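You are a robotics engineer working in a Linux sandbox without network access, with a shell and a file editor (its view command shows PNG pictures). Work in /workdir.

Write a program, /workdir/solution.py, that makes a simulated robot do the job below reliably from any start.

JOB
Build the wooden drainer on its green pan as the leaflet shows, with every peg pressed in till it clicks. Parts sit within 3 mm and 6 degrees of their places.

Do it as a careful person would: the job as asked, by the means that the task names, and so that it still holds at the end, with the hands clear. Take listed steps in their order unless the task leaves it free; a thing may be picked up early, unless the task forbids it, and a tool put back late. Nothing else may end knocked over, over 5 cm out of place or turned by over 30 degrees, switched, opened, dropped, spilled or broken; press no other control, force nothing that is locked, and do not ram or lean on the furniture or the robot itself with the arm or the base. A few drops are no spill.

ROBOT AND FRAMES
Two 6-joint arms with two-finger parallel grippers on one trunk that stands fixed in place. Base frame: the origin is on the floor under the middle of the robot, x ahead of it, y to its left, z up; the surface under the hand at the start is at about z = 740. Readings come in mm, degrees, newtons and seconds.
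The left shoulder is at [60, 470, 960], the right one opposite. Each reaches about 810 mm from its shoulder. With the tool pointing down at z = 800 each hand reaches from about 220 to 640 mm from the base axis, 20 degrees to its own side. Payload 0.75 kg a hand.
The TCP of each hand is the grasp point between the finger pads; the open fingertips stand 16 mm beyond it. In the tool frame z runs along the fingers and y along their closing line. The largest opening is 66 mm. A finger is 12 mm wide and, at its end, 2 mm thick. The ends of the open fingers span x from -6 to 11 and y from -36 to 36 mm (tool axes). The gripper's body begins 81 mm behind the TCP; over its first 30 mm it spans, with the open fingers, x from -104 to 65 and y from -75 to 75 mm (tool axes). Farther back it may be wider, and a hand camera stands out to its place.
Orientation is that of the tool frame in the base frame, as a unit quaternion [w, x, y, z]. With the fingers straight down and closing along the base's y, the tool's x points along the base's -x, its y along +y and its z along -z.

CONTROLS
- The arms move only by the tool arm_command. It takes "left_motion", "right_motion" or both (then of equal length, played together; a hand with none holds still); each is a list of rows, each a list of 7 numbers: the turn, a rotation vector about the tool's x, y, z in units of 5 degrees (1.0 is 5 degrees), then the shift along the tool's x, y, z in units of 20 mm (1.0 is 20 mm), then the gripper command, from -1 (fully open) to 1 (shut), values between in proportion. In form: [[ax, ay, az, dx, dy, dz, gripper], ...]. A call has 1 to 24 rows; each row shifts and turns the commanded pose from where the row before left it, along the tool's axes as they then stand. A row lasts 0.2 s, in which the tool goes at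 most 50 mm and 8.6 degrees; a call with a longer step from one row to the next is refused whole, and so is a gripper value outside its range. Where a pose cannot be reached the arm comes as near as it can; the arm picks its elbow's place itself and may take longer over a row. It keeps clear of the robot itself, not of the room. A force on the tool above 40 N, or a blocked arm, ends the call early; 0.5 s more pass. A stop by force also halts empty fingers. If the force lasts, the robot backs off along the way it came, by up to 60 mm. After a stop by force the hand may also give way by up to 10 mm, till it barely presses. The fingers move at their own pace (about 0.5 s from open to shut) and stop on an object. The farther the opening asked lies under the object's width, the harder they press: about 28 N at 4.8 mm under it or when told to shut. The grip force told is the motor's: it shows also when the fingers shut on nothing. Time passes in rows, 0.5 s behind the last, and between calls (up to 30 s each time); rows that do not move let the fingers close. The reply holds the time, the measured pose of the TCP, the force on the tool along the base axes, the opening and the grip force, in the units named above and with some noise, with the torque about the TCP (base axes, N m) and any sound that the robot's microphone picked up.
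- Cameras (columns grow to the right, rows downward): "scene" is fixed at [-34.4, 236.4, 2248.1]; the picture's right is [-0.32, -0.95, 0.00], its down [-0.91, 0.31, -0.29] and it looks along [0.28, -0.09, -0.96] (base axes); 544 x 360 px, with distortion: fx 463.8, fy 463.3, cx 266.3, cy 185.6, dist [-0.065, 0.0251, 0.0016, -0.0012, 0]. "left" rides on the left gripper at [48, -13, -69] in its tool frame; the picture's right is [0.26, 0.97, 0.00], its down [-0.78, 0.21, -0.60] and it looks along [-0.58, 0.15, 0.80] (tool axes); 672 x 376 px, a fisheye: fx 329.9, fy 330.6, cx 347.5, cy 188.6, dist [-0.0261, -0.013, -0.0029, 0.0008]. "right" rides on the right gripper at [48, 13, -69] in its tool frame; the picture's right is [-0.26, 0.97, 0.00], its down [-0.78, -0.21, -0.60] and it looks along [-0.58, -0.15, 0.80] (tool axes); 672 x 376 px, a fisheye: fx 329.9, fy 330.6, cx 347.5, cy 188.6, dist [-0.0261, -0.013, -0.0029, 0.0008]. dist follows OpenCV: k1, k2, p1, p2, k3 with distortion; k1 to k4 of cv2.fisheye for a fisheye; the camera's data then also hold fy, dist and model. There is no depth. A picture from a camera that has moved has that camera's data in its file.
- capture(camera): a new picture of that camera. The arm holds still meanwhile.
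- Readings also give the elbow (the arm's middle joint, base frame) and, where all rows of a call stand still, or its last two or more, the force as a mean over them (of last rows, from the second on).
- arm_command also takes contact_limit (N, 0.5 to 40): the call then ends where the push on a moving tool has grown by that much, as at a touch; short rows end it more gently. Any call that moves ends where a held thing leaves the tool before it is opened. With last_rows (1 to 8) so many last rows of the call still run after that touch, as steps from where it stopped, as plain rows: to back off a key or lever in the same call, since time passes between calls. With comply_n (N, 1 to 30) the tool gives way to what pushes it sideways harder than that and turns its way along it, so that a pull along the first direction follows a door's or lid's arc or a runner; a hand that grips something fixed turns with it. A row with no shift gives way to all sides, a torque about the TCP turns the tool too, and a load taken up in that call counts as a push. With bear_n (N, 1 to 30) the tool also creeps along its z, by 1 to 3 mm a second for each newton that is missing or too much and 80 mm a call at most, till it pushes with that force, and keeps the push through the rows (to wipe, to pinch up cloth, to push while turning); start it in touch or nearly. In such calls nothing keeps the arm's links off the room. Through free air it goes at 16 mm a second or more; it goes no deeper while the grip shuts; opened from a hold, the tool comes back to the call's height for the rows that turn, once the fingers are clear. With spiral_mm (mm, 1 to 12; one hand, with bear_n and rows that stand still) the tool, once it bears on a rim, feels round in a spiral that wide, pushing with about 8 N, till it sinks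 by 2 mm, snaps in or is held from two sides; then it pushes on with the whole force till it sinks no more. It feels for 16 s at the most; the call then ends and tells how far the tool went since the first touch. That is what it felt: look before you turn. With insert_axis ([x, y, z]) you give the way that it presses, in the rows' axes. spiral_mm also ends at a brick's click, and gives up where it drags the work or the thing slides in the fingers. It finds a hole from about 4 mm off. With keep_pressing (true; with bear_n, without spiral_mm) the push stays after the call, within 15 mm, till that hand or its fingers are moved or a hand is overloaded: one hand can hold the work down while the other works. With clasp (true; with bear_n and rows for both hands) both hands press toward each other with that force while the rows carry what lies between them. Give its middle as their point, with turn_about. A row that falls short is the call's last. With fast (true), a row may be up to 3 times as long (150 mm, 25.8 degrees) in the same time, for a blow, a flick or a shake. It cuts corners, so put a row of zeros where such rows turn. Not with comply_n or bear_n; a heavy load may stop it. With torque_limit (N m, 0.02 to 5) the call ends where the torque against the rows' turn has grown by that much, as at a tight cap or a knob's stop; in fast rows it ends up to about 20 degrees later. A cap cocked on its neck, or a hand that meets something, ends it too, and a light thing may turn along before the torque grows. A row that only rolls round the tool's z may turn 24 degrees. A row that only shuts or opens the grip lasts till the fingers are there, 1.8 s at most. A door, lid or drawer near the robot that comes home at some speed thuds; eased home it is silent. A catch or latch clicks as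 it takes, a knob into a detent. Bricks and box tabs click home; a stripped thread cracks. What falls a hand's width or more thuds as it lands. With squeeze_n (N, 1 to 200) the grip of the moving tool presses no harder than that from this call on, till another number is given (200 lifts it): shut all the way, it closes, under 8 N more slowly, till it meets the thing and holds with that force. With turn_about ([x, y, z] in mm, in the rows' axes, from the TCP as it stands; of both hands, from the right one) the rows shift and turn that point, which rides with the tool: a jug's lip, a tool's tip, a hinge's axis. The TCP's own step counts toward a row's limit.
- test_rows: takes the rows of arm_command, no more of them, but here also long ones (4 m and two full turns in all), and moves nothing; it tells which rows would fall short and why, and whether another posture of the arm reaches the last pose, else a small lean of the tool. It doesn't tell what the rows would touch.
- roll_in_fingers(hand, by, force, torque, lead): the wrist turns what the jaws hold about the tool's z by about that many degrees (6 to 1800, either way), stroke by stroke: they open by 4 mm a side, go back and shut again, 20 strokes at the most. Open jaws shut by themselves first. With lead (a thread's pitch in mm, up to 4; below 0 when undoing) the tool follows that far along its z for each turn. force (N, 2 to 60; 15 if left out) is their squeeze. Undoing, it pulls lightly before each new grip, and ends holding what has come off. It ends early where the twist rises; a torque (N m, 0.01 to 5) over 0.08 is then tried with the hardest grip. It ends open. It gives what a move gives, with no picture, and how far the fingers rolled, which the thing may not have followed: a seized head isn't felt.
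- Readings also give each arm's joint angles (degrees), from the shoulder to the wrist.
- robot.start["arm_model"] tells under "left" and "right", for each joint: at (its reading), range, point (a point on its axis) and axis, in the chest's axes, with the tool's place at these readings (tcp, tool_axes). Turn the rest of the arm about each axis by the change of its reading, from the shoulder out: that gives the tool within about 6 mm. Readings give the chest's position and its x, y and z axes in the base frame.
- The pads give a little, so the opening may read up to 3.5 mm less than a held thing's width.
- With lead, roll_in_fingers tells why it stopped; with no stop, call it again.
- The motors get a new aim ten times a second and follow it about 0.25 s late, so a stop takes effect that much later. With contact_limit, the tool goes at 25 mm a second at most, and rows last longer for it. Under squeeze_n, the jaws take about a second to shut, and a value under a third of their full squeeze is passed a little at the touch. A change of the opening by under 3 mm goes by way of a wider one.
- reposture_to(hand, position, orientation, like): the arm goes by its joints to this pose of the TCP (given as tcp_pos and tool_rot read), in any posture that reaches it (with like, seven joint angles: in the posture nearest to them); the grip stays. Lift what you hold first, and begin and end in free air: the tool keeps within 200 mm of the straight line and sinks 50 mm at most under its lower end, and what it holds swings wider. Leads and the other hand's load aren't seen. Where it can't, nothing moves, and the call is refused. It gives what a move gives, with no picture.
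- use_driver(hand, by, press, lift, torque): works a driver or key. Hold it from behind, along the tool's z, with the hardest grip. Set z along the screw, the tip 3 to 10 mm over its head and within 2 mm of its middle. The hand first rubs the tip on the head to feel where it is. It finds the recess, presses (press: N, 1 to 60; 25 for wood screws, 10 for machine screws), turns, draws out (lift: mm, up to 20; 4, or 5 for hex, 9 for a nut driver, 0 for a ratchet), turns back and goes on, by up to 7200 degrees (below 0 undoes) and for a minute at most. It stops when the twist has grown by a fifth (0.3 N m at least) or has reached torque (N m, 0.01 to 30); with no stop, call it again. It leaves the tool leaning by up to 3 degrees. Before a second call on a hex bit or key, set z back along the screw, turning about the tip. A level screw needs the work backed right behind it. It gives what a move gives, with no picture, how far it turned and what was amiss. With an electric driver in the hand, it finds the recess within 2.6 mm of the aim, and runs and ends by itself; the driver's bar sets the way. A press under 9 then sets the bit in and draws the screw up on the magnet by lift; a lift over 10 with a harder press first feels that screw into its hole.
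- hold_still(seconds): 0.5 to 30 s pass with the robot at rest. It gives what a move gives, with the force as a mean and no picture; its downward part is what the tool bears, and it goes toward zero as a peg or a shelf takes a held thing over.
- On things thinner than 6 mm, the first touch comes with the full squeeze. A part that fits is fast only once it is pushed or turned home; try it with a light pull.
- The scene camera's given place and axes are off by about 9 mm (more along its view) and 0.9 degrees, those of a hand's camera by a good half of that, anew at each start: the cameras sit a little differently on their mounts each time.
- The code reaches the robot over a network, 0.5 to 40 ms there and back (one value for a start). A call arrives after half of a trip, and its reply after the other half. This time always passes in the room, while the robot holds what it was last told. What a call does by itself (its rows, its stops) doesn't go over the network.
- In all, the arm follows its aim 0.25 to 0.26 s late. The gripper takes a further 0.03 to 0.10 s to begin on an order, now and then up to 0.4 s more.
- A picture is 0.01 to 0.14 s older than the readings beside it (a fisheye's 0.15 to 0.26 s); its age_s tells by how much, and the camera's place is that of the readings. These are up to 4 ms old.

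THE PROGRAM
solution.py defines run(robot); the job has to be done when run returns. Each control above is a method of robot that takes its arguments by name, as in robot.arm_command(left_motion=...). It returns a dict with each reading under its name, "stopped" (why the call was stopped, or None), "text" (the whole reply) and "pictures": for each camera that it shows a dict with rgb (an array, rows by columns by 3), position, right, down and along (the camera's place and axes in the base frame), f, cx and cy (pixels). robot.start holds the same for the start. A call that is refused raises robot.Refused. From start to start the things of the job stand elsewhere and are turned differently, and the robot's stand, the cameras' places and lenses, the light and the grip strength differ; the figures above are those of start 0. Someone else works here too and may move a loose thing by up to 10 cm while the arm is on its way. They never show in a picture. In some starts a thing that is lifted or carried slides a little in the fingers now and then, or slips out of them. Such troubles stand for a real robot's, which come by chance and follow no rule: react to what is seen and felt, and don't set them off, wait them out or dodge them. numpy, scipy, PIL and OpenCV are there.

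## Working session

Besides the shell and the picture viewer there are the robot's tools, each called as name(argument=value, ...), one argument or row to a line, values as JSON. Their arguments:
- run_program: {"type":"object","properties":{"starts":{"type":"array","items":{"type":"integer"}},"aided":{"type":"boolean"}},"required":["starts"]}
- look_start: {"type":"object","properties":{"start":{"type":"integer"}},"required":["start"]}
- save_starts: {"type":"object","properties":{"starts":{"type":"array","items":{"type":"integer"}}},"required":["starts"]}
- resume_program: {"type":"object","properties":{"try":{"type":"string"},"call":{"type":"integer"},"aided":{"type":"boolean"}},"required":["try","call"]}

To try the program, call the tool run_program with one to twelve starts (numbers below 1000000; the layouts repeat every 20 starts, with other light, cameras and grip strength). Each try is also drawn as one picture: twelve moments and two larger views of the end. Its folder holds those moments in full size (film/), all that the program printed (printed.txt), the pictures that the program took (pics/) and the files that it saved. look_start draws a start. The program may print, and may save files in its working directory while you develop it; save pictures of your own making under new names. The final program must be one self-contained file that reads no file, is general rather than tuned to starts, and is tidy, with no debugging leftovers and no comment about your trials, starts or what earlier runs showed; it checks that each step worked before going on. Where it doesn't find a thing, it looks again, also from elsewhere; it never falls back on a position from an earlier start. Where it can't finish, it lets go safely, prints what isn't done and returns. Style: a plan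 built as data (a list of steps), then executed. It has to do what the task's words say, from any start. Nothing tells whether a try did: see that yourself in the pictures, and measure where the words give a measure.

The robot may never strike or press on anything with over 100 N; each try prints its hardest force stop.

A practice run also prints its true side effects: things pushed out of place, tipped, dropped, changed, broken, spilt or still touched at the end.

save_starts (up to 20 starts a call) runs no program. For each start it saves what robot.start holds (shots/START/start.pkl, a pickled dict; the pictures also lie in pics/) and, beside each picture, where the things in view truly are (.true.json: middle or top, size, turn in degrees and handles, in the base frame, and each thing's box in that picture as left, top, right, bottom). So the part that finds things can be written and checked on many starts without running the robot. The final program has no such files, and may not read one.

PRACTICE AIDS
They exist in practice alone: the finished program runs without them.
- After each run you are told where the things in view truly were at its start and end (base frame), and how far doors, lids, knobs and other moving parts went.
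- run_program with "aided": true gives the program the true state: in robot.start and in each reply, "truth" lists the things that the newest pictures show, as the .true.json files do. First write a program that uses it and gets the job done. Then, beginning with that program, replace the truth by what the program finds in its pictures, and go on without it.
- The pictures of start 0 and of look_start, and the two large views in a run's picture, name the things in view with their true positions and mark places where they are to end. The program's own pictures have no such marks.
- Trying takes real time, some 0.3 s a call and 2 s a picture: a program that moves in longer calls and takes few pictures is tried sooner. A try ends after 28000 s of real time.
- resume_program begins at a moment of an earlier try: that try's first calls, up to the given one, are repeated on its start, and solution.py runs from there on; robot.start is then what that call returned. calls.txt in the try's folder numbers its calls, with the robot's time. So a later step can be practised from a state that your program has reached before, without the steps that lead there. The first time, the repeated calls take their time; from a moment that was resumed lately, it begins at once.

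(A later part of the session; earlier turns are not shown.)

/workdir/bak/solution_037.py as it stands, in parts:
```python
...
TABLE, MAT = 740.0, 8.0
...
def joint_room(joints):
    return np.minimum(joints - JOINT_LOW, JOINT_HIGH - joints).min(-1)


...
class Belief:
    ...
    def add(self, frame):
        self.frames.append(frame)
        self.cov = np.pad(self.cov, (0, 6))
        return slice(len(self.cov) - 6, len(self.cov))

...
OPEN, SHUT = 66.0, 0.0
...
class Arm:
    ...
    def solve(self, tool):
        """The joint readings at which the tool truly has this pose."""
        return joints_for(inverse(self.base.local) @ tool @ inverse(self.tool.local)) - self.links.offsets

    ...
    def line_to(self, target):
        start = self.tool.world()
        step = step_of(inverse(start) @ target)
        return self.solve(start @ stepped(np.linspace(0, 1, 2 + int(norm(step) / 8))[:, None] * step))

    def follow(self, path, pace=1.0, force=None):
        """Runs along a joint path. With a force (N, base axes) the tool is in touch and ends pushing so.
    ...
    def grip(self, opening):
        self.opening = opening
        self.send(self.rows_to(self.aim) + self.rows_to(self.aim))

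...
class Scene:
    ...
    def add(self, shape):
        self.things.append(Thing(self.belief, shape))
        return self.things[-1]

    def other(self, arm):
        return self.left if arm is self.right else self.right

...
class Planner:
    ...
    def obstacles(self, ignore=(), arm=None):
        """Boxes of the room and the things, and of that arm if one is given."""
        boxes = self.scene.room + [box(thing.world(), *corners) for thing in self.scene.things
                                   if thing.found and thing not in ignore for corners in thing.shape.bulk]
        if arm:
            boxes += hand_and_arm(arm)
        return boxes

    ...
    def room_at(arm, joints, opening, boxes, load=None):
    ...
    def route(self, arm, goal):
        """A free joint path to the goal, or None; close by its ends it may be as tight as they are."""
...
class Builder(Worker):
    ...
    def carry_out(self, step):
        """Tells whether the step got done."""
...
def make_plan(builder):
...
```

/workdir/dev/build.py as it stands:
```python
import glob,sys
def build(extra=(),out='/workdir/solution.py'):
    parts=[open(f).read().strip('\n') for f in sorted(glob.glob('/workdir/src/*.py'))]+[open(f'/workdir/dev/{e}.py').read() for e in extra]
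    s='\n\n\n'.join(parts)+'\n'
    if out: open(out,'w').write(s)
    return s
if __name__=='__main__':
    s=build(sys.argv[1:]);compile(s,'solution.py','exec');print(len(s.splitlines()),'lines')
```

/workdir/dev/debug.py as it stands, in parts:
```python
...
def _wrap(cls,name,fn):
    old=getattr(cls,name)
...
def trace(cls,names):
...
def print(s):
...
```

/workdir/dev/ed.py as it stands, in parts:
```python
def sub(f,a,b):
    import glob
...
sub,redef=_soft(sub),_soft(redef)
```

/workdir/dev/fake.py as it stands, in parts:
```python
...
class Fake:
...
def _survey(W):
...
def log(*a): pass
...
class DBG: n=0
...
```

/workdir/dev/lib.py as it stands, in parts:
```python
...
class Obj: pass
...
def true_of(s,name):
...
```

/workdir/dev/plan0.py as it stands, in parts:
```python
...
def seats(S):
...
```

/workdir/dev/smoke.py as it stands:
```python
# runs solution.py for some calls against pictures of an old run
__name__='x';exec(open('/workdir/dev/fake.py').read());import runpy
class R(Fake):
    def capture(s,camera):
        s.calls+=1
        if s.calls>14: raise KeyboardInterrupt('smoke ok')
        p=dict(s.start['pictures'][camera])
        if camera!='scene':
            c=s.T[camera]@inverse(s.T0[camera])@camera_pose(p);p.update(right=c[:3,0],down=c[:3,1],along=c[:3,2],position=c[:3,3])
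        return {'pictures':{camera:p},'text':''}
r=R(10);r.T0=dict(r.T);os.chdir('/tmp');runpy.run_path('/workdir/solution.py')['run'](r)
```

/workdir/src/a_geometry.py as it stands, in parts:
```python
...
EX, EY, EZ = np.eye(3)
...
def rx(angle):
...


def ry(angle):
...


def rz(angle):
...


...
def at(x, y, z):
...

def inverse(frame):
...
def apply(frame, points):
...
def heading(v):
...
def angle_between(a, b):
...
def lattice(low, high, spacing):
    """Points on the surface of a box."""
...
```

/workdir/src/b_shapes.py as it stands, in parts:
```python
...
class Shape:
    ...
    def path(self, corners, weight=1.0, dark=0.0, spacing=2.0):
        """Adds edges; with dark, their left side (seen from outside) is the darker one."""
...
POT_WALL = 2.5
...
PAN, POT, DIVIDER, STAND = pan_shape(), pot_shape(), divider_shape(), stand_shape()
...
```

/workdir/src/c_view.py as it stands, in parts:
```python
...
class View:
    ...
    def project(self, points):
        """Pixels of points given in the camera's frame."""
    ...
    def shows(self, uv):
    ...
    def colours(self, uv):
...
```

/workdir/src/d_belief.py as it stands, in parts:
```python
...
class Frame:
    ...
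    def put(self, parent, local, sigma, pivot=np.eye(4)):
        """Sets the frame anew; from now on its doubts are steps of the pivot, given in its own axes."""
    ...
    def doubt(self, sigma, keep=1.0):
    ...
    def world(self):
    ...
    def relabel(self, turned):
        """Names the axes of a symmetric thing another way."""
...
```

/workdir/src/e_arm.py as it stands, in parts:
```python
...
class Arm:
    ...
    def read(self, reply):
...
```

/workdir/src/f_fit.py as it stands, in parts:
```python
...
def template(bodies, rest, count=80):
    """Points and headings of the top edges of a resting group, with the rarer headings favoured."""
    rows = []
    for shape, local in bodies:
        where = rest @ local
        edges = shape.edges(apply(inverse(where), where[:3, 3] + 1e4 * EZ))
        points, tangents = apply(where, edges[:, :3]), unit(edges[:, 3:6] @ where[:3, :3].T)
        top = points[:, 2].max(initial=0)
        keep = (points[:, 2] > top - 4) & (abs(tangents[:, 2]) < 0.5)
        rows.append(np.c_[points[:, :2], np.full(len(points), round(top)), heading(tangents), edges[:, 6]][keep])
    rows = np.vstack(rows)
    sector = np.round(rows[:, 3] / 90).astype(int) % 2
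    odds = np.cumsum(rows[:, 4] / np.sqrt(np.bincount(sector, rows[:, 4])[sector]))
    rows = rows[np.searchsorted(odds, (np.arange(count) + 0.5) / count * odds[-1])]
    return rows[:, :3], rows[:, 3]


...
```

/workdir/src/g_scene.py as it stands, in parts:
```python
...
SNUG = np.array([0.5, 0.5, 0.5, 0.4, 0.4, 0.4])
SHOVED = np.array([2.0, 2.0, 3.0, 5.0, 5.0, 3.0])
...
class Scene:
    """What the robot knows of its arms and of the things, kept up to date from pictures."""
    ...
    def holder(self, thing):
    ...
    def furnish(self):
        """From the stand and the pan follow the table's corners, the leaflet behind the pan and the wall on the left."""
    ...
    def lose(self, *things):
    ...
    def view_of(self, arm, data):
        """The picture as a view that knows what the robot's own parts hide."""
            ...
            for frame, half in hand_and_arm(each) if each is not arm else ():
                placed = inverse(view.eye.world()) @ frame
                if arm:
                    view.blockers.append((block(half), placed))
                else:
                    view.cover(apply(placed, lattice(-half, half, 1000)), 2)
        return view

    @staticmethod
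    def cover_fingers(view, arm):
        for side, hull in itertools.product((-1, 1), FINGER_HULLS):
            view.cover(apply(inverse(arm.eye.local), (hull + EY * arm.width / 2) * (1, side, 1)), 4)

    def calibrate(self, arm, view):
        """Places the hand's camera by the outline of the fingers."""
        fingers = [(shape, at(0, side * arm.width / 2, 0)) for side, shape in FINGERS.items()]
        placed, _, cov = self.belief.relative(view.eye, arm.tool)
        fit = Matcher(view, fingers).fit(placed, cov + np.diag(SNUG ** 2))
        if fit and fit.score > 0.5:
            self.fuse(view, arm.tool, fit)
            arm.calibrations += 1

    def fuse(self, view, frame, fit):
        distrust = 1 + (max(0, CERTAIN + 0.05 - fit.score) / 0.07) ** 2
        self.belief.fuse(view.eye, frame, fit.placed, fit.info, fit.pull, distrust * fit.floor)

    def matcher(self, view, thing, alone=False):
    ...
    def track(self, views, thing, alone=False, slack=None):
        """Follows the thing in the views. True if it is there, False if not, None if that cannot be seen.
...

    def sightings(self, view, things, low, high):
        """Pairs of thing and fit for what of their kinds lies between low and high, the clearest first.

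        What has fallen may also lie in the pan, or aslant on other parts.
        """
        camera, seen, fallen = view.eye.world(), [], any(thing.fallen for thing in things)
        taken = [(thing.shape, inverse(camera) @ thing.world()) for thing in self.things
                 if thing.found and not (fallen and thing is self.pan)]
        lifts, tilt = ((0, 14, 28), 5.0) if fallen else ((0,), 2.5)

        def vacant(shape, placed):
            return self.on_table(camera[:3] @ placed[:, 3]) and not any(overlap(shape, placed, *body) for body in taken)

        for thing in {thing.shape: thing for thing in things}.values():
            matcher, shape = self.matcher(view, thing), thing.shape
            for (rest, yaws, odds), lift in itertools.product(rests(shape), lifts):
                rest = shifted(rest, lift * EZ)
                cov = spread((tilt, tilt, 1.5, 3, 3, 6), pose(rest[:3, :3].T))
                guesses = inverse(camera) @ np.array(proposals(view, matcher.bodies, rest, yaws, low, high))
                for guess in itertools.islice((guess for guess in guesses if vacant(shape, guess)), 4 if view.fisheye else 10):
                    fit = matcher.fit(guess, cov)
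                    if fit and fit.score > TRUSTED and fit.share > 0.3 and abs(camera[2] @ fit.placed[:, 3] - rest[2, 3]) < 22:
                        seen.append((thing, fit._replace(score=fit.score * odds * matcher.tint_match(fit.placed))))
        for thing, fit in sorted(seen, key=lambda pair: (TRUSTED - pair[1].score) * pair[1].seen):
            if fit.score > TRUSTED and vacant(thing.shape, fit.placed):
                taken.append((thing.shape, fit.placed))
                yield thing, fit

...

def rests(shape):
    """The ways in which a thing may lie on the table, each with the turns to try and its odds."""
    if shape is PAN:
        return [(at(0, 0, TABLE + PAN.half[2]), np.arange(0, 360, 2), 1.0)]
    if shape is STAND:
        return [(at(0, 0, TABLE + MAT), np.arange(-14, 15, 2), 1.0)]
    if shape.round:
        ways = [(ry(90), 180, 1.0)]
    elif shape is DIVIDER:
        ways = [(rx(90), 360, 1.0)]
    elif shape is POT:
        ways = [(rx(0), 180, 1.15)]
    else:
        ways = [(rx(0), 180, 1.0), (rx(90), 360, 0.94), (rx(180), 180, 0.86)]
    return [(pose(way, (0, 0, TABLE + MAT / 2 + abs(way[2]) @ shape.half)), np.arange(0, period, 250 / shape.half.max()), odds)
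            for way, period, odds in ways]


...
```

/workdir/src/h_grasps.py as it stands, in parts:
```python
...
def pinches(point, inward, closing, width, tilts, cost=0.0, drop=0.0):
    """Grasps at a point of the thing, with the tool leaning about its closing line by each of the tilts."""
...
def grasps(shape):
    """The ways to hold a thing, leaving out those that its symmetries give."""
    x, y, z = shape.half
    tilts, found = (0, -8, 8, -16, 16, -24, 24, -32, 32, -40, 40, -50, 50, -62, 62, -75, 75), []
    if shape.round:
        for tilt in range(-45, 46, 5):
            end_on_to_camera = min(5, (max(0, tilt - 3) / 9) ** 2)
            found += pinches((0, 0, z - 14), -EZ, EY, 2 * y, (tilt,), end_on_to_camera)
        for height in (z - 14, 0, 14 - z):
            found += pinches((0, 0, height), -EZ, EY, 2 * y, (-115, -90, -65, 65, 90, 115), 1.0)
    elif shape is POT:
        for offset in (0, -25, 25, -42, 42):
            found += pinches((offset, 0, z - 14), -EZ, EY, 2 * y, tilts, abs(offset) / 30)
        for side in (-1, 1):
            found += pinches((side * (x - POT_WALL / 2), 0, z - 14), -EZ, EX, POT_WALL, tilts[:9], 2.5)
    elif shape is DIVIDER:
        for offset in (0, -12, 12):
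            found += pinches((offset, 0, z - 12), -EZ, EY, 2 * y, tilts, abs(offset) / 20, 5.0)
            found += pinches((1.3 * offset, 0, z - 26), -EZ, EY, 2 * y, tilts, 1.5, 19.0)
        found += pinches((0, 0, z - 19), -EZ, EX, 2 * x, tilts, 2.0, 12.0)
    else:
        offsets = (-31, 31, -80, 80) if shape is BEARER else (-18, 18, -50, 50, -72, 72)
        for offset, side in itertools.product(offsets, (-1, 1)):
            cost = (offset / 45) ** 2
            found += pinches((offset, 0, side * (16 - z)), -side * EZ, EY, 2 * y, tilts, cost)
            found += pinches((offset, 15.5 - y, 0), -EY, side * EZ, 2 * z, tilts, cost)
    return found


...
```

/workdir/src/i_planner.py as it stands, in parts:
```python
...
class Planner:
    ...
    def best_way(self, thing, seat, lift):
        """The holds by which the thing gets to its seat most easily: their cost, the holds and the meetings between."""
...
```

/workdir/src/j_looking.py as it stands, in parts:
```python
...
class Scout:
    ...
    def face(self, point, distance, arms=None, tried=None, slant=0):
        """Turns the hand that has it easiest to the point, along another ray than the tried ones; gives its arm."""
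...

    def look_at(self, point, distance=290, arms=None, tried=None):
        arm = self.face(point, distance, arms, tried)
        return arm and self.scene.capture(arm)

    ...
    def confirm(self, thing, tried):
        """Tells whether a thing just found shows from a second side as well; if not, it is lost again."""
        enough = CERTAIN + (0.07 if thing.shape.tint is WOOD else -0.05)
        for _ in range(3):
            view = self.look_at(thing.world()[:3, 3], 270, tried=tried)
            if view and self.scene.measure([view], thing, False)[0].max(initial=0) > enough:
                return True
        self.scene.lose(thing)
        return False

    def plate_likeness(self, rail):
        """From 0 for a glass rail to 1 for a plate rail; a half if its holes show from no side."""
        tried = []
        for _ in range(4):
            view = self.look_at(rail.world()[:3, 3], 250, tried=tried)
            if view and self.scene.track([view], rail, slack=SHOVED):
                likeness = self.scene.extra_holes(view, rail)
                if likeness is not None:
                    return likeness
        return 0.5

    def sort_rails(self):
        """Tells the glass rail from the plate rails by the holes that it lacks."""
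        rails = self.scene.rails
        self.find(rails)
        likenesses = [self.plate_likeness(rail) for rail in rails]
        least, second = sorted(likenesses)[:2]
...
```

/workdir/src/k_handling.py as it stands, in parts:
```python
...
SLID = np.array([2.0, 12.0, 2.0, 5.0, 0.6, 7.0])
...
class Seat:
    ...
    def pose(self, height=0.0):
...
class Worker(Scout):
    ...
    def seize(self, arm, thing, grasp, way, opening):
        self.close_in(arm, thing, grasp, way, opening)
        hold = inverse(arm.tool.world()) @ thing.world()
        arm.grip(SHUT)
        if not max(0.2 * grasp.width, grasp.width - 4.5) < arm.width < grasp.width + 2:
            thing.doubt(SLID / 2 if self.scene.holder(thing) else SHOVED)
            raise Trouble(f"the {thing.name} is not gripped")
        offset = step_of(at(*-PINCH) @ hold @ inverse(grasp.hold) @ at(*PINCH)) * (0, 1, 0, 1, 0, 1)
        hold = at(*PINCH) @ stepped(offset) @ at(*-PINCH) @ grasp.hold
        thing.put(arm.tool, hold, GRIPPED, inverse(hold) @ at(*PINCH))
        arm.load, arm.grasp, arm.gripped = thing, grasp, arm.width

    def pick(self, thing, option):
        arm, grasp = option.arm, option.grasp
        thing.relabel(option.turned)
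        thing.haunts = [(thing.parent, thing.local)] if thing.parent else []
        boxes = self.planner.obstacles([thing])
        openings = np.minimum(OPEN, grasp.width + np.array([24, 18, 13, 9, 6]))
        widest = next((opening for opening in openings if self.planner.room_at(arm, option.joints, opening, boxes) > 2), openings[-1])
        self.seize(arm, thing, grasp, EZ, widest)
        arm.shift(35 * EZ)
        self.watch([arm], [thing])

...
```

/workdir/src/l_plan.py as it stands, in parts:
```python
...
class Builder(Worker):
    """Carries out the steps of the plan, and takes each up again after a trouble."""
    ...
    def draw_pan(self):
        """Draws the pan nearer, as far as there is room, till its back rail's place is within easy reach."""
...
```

View /workdir/view/a.png

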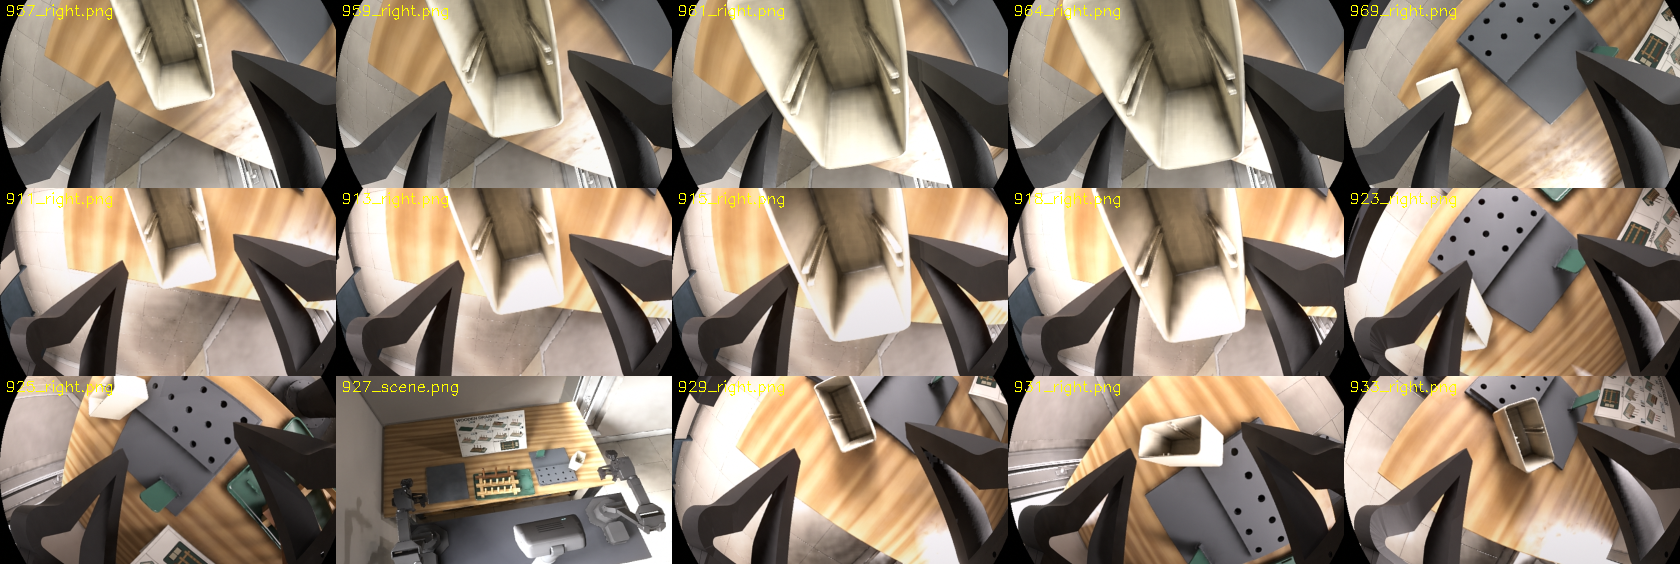

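```bash
cd /workdir && export OMP_NUM_THREADS=1 OPENBLAS_NUM_THREADS=1 && grep -n "def colours" -A8 src/c_view.py && grep -n "def shows" -A6 src/c_view.py && grep -n "def relabel" -A10 src/d_belief.py && grep -n "def lattice" -A6 src/a_geometry.py && python - <<'E'
exec(open('/workdir/dev/ed.py').read())
sub('g','def rests(shape):','def rests(shape, fallen=False):')
sub('g','        ways = [(rx(0), 180, 1.15)]\n','        ways = [(rx(0), 180, 1.15)] + fallen * [(rx(90), 180, 1.0), (ry(90), 180, 1.0)]\n')
sub('g','itertools.product(rests(shape), lifts)','itertools.product(rests(shape, fallen), lifts)')
sub('f','> top - 4)','> top - 5)')
E
cat > dev/tipped.py <<'E'
exec(open('/workdir/dev/lib.py').read())
from multiprocessing import Pool
def load(r,f):
    d=json.load(open(f[:-4]+'.json'));d['rgb']=cv2.imread(f)[:,:,::-1].copy()
    ro=Obj();ro.start=pickle.load(open(f'/workdir/shots/{r%20}/start.pkl','rb'));S=Scene(ro)
    S.stand.local=at(*true_of(r,'peg stand')[0][0]);S.pan.local=at(*true_of(r,'pan')[0][0]);S.furnish()
    return S,S.view_of(getattr(S,f.split('_')[-1][:-4],None),d)
def job(j):
    r,f,p=j;S,v=load(r,f);t=S.pot;t.fallen=True;t0=time.time();o=os.path.basename(f)[:-4]
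    L=list(S.sightings(v,[t],*(np.clip([p-130,p+130],*S.table) if v.fisheye else S.table)))
    for _,fit in L[:2]:
        W=v.eye.world()@fit.placed;o+=f' | {fit.score:.2f}/{fit.share:.1f} {W[:3,3].round().astype(int)} up{abs(W[2,:3]).argmax()} h{heading(W[:3,0])%180:.0f}'
        eye=inverse(fit.placed)[:3,3];k=np.sign(eye[2]);x,y,z=POT.half
        uv=v.project(apply(fit.placed,lattice((7-x,7-y,k*z),(x-7,y-7,k*z),3)));sh=v.shows(uv)
        if sh.mean()>.5:
            g=np.log(v.colours(uv[sh][None])[0].sum(1)+9);o+=f' ang{angle_between(eye-k*z*EZ,k*EZ):.0f} dir{heading(k*W[:3,2]):.0f} sd{g.std():.3f} iq{np.ptp(np.percentile(g,(15,85))):.2f}'
    return o+f' {time.time()-t0:.0f}s' if L else ''
n=lambda f:int(os.path.basename(f).split('_')[0])
J=[(127,f,np.array([459,-537])) for f in sorted(glob.glob('runs/037_start127/pics/*.png'),key=n) if 'left' not in f and (968<n(f)<1012 or 1109<n(f)<1140 or 1246<n(f)<1275)]
J+=[(132,f,np.array([470,-470])) for f in sorted(glob.glob('runs/037_start132/pics/*.png'),key=n) if 922<n(f)<934]
print('\n'.join(filter(None,Pool(2).map(job,J,1))),len(J))
E
python dev/tipped.py
```

```text
58:    def colours(self, uv):
59-        uv = np.asarray(uv, np.float32)
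60-        return cv2.remap(self.rgb, uv[..., 0], uv[..., 1], cv2.INTER_CUBIC, borderMode=cv2.BORDER_REPLICATE)
61-
62-    def cover(self, corners, margin=4):
63-        """Marks the convex body with these corners (camera frame) as hiding what lies behind it."""
64-        share = np.linspace(0, 1, 5)[:, None, None, None]
65-        points = (corners[:, None] * share + corners[None] * (1 - share)).reshape(-1, 3)
66-        points = points[points[:, 2] > 0.15 * norm(points)]
55:    def shows(self, uv):
56-        return self.clear[self.pixels(uv)] > 0
57-
58-    def colours(self, uv):
59-        uv = np.asarray(uv, np.float32)
60-        return cv2.remap(self.rgb, uv[..., 0], uv[..., 1], cv2.INTER_CUBIC, borderMode=cv2.BORDER_REPLICATE)
61-
123:    def relabel(self, turned):
124-        """Names the axes of a symmetric thing another way."""
125-        self.local, self.pivot = self.local @ turned, inverse(turned) @ self.pivot
126-        cov, change = self.belief.cov, adjoint(inverse(turned))
127-        cov[self.index] = change @ cov[self.index]
128-        cov[:, self.index] = cov[:, self.index] @ change.T
129-
130-    def rides_on(self, frame):
131-        return self is frame or (self.parent is not None and self.parent.rides_on(frame))
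132-
133-
135:def lattice(low, high, spacing):
136-    """Points on the surface of a box."""
137-    axes = [np.linspace(a, b, int(np.ceil((b - a) / spacing)) + 1) for a, b in zip(low, high)]
138-    points = np.stack(np.meshgrid(*axes), -1).reshape(-1, 3)
139-    return points[(np.isclose(points, low) | np.isclose(points, high)).any(1)]
969_right | 0.74/0.8 [ 463 -530  785] up1 h148 ang90 dir58 sd0.062 iq0.12 | 0.55/0.9 [ 543 -467  774] up1 h177 ang90 dir87 sd0.096 iq0.21 2s
971_right | 0.70/1.0 [ 469 -394  787] up1 h0 ang78 dir-90 sd0.085 iq0.17 | 0.83/0.4 [ 460 -539  777] up1 h148 2s
973_scene | 0.61/1.0 [344 445 812] up2 h13 ang25 dir41 sd0.310 iq0.51 | 0.54/0.7 [443 162 787] up2 h5 ang26 dir103 sd0.475 iq1.14 2s
975_right | 0.85/1.0 [ 458 -537  776] up1 h147 ang98 dir-123 sd0.112 iq0.18 | 0.66/0.7 [ 461 -406  802] up1 h0 ang68 dir-90 sd0.156 iq0.32 2s
977_right | 0.64/0.9 [ 462 -555  774] up1 h59 ang90 dir-32 sd0.228 iq0.50 | 0.54/0.9 [ 333 -637  800] up2 h89 ang21 dir-60 sd0.596 iq1.27 2s
979_right | 0.71/0.6 [ 465 -528  787] up1 h58 | 0.49/1.0 [ 377 -598  786] up1 h1 ang90 dir91 sd0.274 iq0.75 2s
982_right | 0.84/1.0 [ 457 -533  777] up1 h147 ang90 dir57 sd0.053 iq0.11 | 0.52/0.9 [ 589 -579  789] up1 h179 2s
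985_right | 0.84/1.0 [ 456 -539  773] up1 h147 ang68 dir-123 sd0.208 iq0.39 | 0.57/1.0 [ 559 -609  774] up1 h1 ang90 dir-89 sd0.269 iq0.67 2s
987_right | 0.84/1.0 [ 457 -537  775] up1 h147 ang98 dir-123 sd0.118 iq0.19 | 0.67/0.7 [ 460 -407  803] up1 h0 ang69 dir-90 sd0.155 iq0.32 2s
989_right | 0.82/1.0 [ 457 -540  774] up1 h147 ang68 dir-123 sd0.198 iq0.35 | 0.58/1.0 [ 559 -610  774] up1 h1 ang90 dir-89 sd0.278 iq0.67 2s
991_right | 0.85/1.0 [ 459 -537  777] up1 h147 ang97 dir-123 sd0.142 iq0.26 | 0.57/1.0 [ 347 -594  830] up0 h12 ang90 dir91 sd0.112 iq0.27 2s
993_right | 0.85/1.0 [ 457 -539  774] up1 h147 ang67 dir-123 sd0.230 iq0.40 | 0.61/1.0 [ 479 -610  810] up1 h1 ang90 dir-89 sd0.232 iq0.55 2s
995_right | 0.62/1.0 [ 507 -423  799] up2 h178 ang38 dir-141 sd0.248 iq0.11 | 0.52/0.7 [ 476 -539  775] up1 h57 ang90 dir-33 sd0.126 iq0.23 2s
997_right | 0.78/0.6 [ 462 -540  782] up1 h148 ang90 dir58 sd0.109 iq0.26 | 0.69/0.8 [ 474 -406  788] up1 h1 ang78 dir-89 sd0.155 iq0.34 2s
999_right | 0.71/0.9 [ 455 -537  776] up1 h147 ang55 dir57 sd0.097 iq0.22 2s
1002_right | 0.66/1.0 [ 464 -541  782] up1 h150 ang90 dir59 sd0.101 iq0.23 | 0.60/1.0 [ 510 -426  788] up2 h179 ang38 dir-118 sd0.202 iq0.12 2s
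1005_right | 0.72/0.9 [ 456 -537  775] up1 h148 ang90 dir57 sd0.064 iq0.11 2s
1007_right | 0.70/0.7 [ 458 -535  774] up1 h148 ang75 dir58 sd0.072 iq0.17 2s
1009_right | 0.49/1.0 [ 343 -562  787] up1 h3 ang62 dir94 sd0.416 iq0.84 2s
1011_right | 0.80/0.8 [ 433 -523  843] up0 h74 ang90 dir57 sd0.037 iq0.08 | 0.50/1.0 [ 354 -402  829] up0 h84 ang90 dir1 sd0.048 iq0.10 2s
1110_scene | 0.61/1.0 [339 450 815] up2 h13 ang28 dir28 sd0.325 iq0.49 | 0.57/0.7 [443 162 787] up2 h5 ang25 dir106 sd0.473 iq1.13 2s
1112_right | 0.85/1.0 [ 457 -537  775] up1 h147 ang94 dir-123 sd0.244 iq0.52 | 0.59/0.7 [ 352 -524  810] up2 h91 ang31 dir-170 sd0.231 iq0.18 2s
1114_right | 0.74/1.0 [ 454 -532  780] up1 h147 ang90 dir57 sd0.084 iq0.19 2s
1130_right | 0.84/1.0 [ 457 -537  774] up1 h147 ang94 dir-123 sd0.244 iq0.54 | 0.64/0.7 [ 336 -525  786] up2 h91 ang23 dir-1 sd0.205 iq0.16 2s
1132_right | 0.75/1.0 [ 454 -531  780] up1 h147 ang90 dir57 sd0.078 iq0.18 | 0.65/0.8 [ 555 -400  784] up2 h1 ang37 dir-31 sd0.082 iq0.17 2s
1247_scene | 0.60/1.0 [344 448 813] up2 h13 ang26 dir35 sd0.308 iq0.52 | 0.55/0.8 [ 633 -198  801] up2 h92 ang41 dir24 sd0.080 iq0.17 2s
1249_right | 0.85/1.0 [ 458 -538  775] up1 h147 ang91 dir-123 sd0.184 iq0.41 | 0.63/0.7 [ 462 -410  800] up1 h1 ang66 dir-89 sd0.141 iq0.27 2s
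1251_right | 0.74/1.0 [ 452 -531  778] up1 h147 ang90 dir57 sd0.092 iq0.13 | 0.57/0.9 [ 532 -407  804] up2 h1 ang45 dir-40 sd0.080 iq0.17 2s
1253_right | 0.84/1.0 [ 458 -538  776] up1 h147 ang90 dir-123 sd0.166 iq0.36 | 0.57/1.0 [ 567 -597  795] up1 h1 ang90 dir-89 sd0.092 iq0.19 2s
1255_right | 0.84/1.0 [ 455 -535  774] up1 h147 ang95 dir57 sd0.019 iq0.03 | 0.57/0.9 [ 532 -406  804] up2 h1 ang45 dir-42 sd0.078 iq0.16 2s
1257_right | 0.55/0.9 [ 575 -466  783] up1 h179 ang90 dir89 sd0.117 iq0.26 | 0.65/0.5 [ 456 -504  814] up0 h166 ang90 dir150 sd0.192 iq0.46 2s
1259_right | 0.49/0.7 [ 431 -515  773] up1 h147 ang90 dir57 sd0.120 iq0.22 2s
1262_right | 0.48/1.0 [ 564 -470  770] up1 h0 ang90 dir91 sd0.108 iq0.23 2s
1267_right | 0.85/1.0 [ 458 -537  775] up1 h147 ang93 dir-123 sd0.237 iq0.53 | 0.62/0.9 [ 545 -660  810] up0 h82 ang75 dir-180 sd0.034 iq0.06 2s
1269_right | 0.85/1.0 [ 455 -536  773] up1 h147 ang96 dir57 sd0.019 iq0.03 | 0.59/1.0 [ 528 -404  800] up2 h1 ang47 dir-33 sd0.082 iq0.18 2s
1272_right | 0.71/1.0 [ 464 -539  787] up1 h149 ang90 dir58 sd0.095 iq0.20 2s
1274_right | 0.56/0.8 [ 588 -592  787] up1 h0 | 0.52/0.7 [ 510 -406  787] up2 h82 ang35 dir-21 sd0.236 iq0.11 1s
923_right | 0.60/0.9 [ 448 -407  801] up0 h66 ang90 dir158 sd0.119 iq0.10 | 0.54/1.0 [ 538 -347  802] up1 h4 ang93 dir94 sd0.100 iq0.16 2s
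925_right | 0.54/0.8 [ 511 -520  772] up1 h1 ang48 dir91 sd0.298 iq0.61 2s
927_scene | 0.67/1.0 [ 729 -300  815] up2 h50 ang46 dir30 sd0.090 iq0.15 | 0.60/1.0 [340 646 790] up2 h163 ang25 dir-135 sd0.071 iq0.16 2s
929_right | 0.73/0.9 [ 475 -454  804] up2 h153 ang15 dir-176 sd0.412 iq0.74 2s
931_right | 0.62/0.9 [ 468 -464  780] up2 h152 ang37 dir-89 sd0.692 iq1.58 | 0.52/1.0 [ 521 -381  760] up1 h1 ang96 dir-89 sd0.191 iq0.23 2s
933_right | 0.78/1.0 [ 481 -441  808] up2 h150 ang24 dir-104 sd0.398 iq0.67 | 0.50/1.0 [ 587 -579  803] up1 h2 ang90 dir-88 sd0.179 iq0.46 1s 46
```

```bash
cd /workdir && export OMP_NUM_THREADS=1 OPENBLAS_NUM_THREADS=1 && python - <<'E'
exec(open('/workdir/dev/ed.py').read())
sub('g','fallen * [(rx(90), 180, 1.0), (ry(90), 180, 1.0)]','fallen * [(rx(90), 180, 0.92), (ry(90), 180, 0.92)]')
sub('g','''    def sightings(self''','''    @staticmethod
    def unevenness(view, pot):
        """How much the brightness varies over the pot's top; None if that is out of sight."""
        top, half = inverse(view.eye.world()) @ pot.world() @ at(0, 0, POT.half[2]), (POT.half - 9) * (1, 1, 0)
        uv = view.project(apply(top, lattice(-half, half, 3)))
        shown = view.shows(uv)
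        if angle_between(inverse(top)[:3, 3], EZ) > 68 or shown.mean() < 0.7:
            return None
        return np.ptp(np.percentile(np.log(view.colours(uv[shown][None]).sum(-1) + 9), (10, 90)))

    def sightings(self''')
sub('h','''POT_WALL, tilts[:9], 2.5)
''','''POT_WALL, tilts[:9], 2.5)
            for tilt in (40, -45, -50):
                found += pinches((side * (x - POT_WALL / 2), 12.5 * np.sign(tilt), z - 9), -EZ, EX, POT_WALL, (tilt,), 6.0)
''')
sub('k','''        self.seize(arm, thing, grasp, EZ, widest)
''','''        along_fingers = -(thing.world() @ inverse(grasp.hold))[:3, 2]
        self.seize(arm, thing, grasp, along_fingers if grasp.width == POT_WALL else EZ, widest)
''')
sub('k','''            thing.doubt(SLID / 2 if self.scene.holder(thing) else SHOVED)
''','''            thing.doubt(SLID / 2 if self.scene.holder(thing) else SHOVED)
            if thing.fallen and not self.scene.holder(thing):
                self.scene.lose(thing)
''')
sub('j','''    def look_at(self, point, distance=290, arms=None, tried=None):
        arm = self.face(point, distance, arms, tried)''','''    def look_at(self, point, distance=290, arms=None, tried=None, slant=0):
        arm = self.face(point, distance, arms, tried, slant)''')
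sub('j','''> enough:
                return True
        self.scene.lose(thing)
        return False
''','''> enough:
                if thing.shape is POT and abs(thing.world()[2, 2]) < 0.5:
                    self.find_mouth(thing)
                return True
        self.scene.lose(thing)
        return False

    def find_mouth(self, pot):
        """Looks at one end of a pot that lies on its side, to tell its mouth from its plain bottom."""
        tried, end_for_end = list(rz(np.arange(0, 360, 15))[:, :, 0] @ pot.world()[:3, :3].T), pose(rx(180))
        for _ in range(5):
            view = self.look_at(pot.world()[:3, 3], 230, tried=tried, slant=50)
            if view and self.scene.track([view], pot, slack=SHOVED):
                if (inverse(pot.world()) @ view.eye.world())[2, 3] < 0:
                    pot.relabel(end_for_end)
                unevenness = self.scene.unevenness(view, pot)
                if unevenness is not None:
                    if unevenness < 0.3:
                        pot.relabel(end_for_end)
                    return
''')
E
cat > dev/potplan.py <<'E'
exec(open('/workdir/dev/fake.py').read().split("def job")[0])
from multiprocessing import Pool
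def job(j):
    n,way=j;r=Fake(n);B=Builder(r);S=B.scene;_survey(B);S.furnish();B.draw_pan()
    for s in B.seats[:-2]:
        s.thing=[t for t in S.things if t.shape is s.shape and not t.seated][0];s.thing.put(s.parent.thing,s.local,SNUG);s.thing.seated=True
    c=S.pot.local[:3,3];o=f'{n} {c[:2].round()} ';t0=time.time()
    for yaw in range(0,360,30):
        R=rz(yaw+90)@rx(90) if way else rz(yaw)@ry(90)
        S.pot.local=pose(R,(c[0],c[1],c[2]-42.5+abs(R[2])@POT.half));w=B.planner.best_way(S.pot,B.seats[-2].pose(),30)
        o+=f'{w.start.arm.side[0]}{len(w.meetings)}:{w.cost:2.0f} ' if w else '----- '
    return o+f'{time.time()-t0:.0f}s'
print('\n'.join(Pool(2).map(job,[(n,w) for w in (1,0) for n in (7,12,2,10,11)],1)))
E
python dev/potplan.py; grep -h -A25 "pick pot" runs/0[23]*/log.txt | grep width | awk '{print $3}' | sort -n | tr '\n' ' ' | cut -c1-200; grep -h -A25 "pick divider" runs/026*/log.txt | grep width | awk '{print $3}' | sort -n | tr '\n' ' '; grep -n "JOINT_LOW" src/*.py | head -2
```

```text
7 [ 489. -508.] ----- ----- r2: 8 ----- r2: 8 r2: 9 r2: 9 r2: 8 r2: 8 r2: 7 r2: 7 ----- 4s
12 [ 456. -529.] r2: 8 r2: 7 r2: 7 ----- r2: 8 r2: 8 r2: 9 r2: 8 r2: 8 r2: 7 r2: 7 r2: 8 4s
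2 [ 602. -359.] ----- ----- ----- ----- ----- ----- ----- r1: 8 r1: 8 r1: 8 ----- ----- 5s
10 [ 327. -460.] r2: 7 r2: 7 r2: 8 ----- r2:12 ----- ----- r2:12 r2: 8 r2: 8 r2: 7 r2: 7 6s
11 [ 656. -361.] ----- ----- ----- ----- r2: 8 r2: 8 r2: 9 r2: 8 r2: 8 r2: 8 ----- ----- 4s
7 [ 489. -508.] r2: 3 r2: 3 r2: 3 r2: 3 r2: 3 r2: 3 r2: 3 r2: 3 r2: 3 r2: 3 r2: 3 r2: 3 6s
12 [ 456. -529.] r2: 3 r2: 3 r2: 3 r2: 3 r2: 3 r2: 3 r2: 3 r2: 3 r2: 3 r2: 3 r2: 3 r2: 3 6s
2 [ 602. -359.] ----- ----- ----- r1: 3 r1: 2 r1: 2 r1: 2 r1: 2 r1: 2 r1: 2 r1: 5 ----- 5s
10 [ 327. -460.] r2: 3 r2: 3 r2: 3 r2: 3 r2: 4 r2: 6 r2: 7 r2: 6 r2: 5 r2: 3 r2: 3 r2: 3 8s
11 [ 656. -361.] ----- ----- ----- ----- r2: 4 r2: 3 r2: 3 r2: 3 r2: 3 ----- ----- ----- 5s
0.0 2.2 2.2 2.3 2.4 2.4 2.6 54.8 55.0 55.0 55.1 55.1 55.1 55.1 55.1 55.1 55.1 55.1 55.1 55.2 55.2 55.2 55.2 55.2 55.2 55.2 55.2 55.3 55.3 55.3 55.3 55.3 55.3 55.3 55.3 55.3 55.4 55.4 55.4 55.4 55.4 55
2.7 2.7 2.7 2.8 2.8 2.8 2.9 47.2 47.4 47.7 src/d_belief.py:6:JOINT_LOW = np.array([-100.0, -60.0, 34.0, -168.0, 14.0, -168.0])
src/d_belief.py:45:    return np.minimum(joints - JOINT_LOW, JOINT_HIGH - joints).min(-1)
```

```bash
cd /workdir && export OMP_NUM_THREADS=1 OPENBLAS_NUM_THREADS=1 && cat > dev/x_tip.py <<'E'
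# dev only (run aided): lets parts go once during their carry, to practise the recovery. dev/tip.txt = titles of steps to run
ONLY=eval(open('/workdir/dev/tip.txt').read());DROPPED=set();RNG=None
def _tip(old,W,arm):
    t=arm.load;S=W.scene;boxes=W.planner.obstacles([t],S.other(arm));narrow=RNG.random()<.25
    for k in range(3000):
        R=rz(RNG.uniform(0,360))@(ry(RNG.choice([-66,66])) if narrow and k<1500 else rx(RNG.choice([-50,50])))
        P=pose(R,(*(S.stand.local[:2,3]+(RNG.uniform(-10,140),RNG.uniform(-235,-215))),TABLE+12+abs(R[2])@POT.half));T=P@inverse(t.local)
        q=arm.solve(np.array([T,T@at(0,0,-60)]))
        if joint_room(q).min()>5 and W.planner.room_at(arm,q,OPEN,boxes,t).min()>5 and W.planner.route(arm,q[0]) is not None:
            old(W,arm,q[0]);log('DROP tip',P[:3,3].round(),'mouth toward',round(heading(R[:,2])));arm.grip(OPEN);arm.follow(arm.line_to(T@at(0,0,-60)),.5);arm.grip(SHUT)
def _travel(old,W,arm,joints):
    t=arm.load
    if t is not None and t not in DROPPED:
        DROPPED.add(t)
        if t.shape is POT: _tip(old,W,arm)
        path=W.planner.route(arm,joints)
        if path is not None:
            k=max(3,int(len(path)*RNG.uniform(.1,.9)));arm.follow(path[:k]);log('DROP',t.name,t.world()[:3,3].round())
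            arm.grip(min(OPEN,arm.gripped+8));arm.grip(SHUT)
    return old(W,arm,joints)
_wrap(Scout,'travel',_travel)
TRUTH={}
def _cap2(old,s,arm=None): v=old(s,arm);TRUTH[DBG.n]=DBG.last.get('truth');return v
_wrap(Scene,'capture',_cap2)
class Skip(Exception): pass
def _fo(old,*a,**k):
    if DBG.n>DBG.limit: DBG.limit=1e9;raise Skip()
    return old(*a,**k)
_wrap(Scout,'go',_fo);DBG.limit=1e9
trace(Scout,'find_mouth confirm');trace(Scene,'unevenness')
def _me(old,s,v,t,al):
    r=old(s,v,t,al)
    if sys._getframe(2).f_code.co_name=='confirm': log('   conf',r[0])
    return r
import sys;_wrap(Scene,'measure',_me)
def _un(old,s,v,p): r=old(s,v,p);log('   uneven',r,'end toward',round(heading(p.world()[:3,2])));return r
_wrap(Scene,'unevenness',_un)
def experiment(robot):
    global RNG
    RNG=np.random.default_rng(int(robot.start['pictures']['scene']['rgb'].sum()));B=Builder(robot);bad=[]
    for step in make_plan(B)[:-2]:
        if step.title.startswith('fit') and not any(step.title.startswith('fit the '+d) for d in ONLY): continue
        n0=DBG.n;DBG.limit=n0+260
        try: ok=B.carry_out(step)
        except Skip: ok=False
        log('RESULT',step.title,ok,DBG.n-n0);pickle.dump(TRUTH,open('truth.pkl','wb'))
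        if not ok: bad.append(step.title);break
    builtins.print('dropped',len(DROPPED),'failed',bad)
E
echo "['pot']" > dev/tip.txt; python dev/build.py debug x_tip && python dev/smoke.py 2>&1 | tail -3
```

```text
2544 lines
KeyboardInterrupt: smoke ok

calls 17 sim 36s real 6s cpu 7s
```

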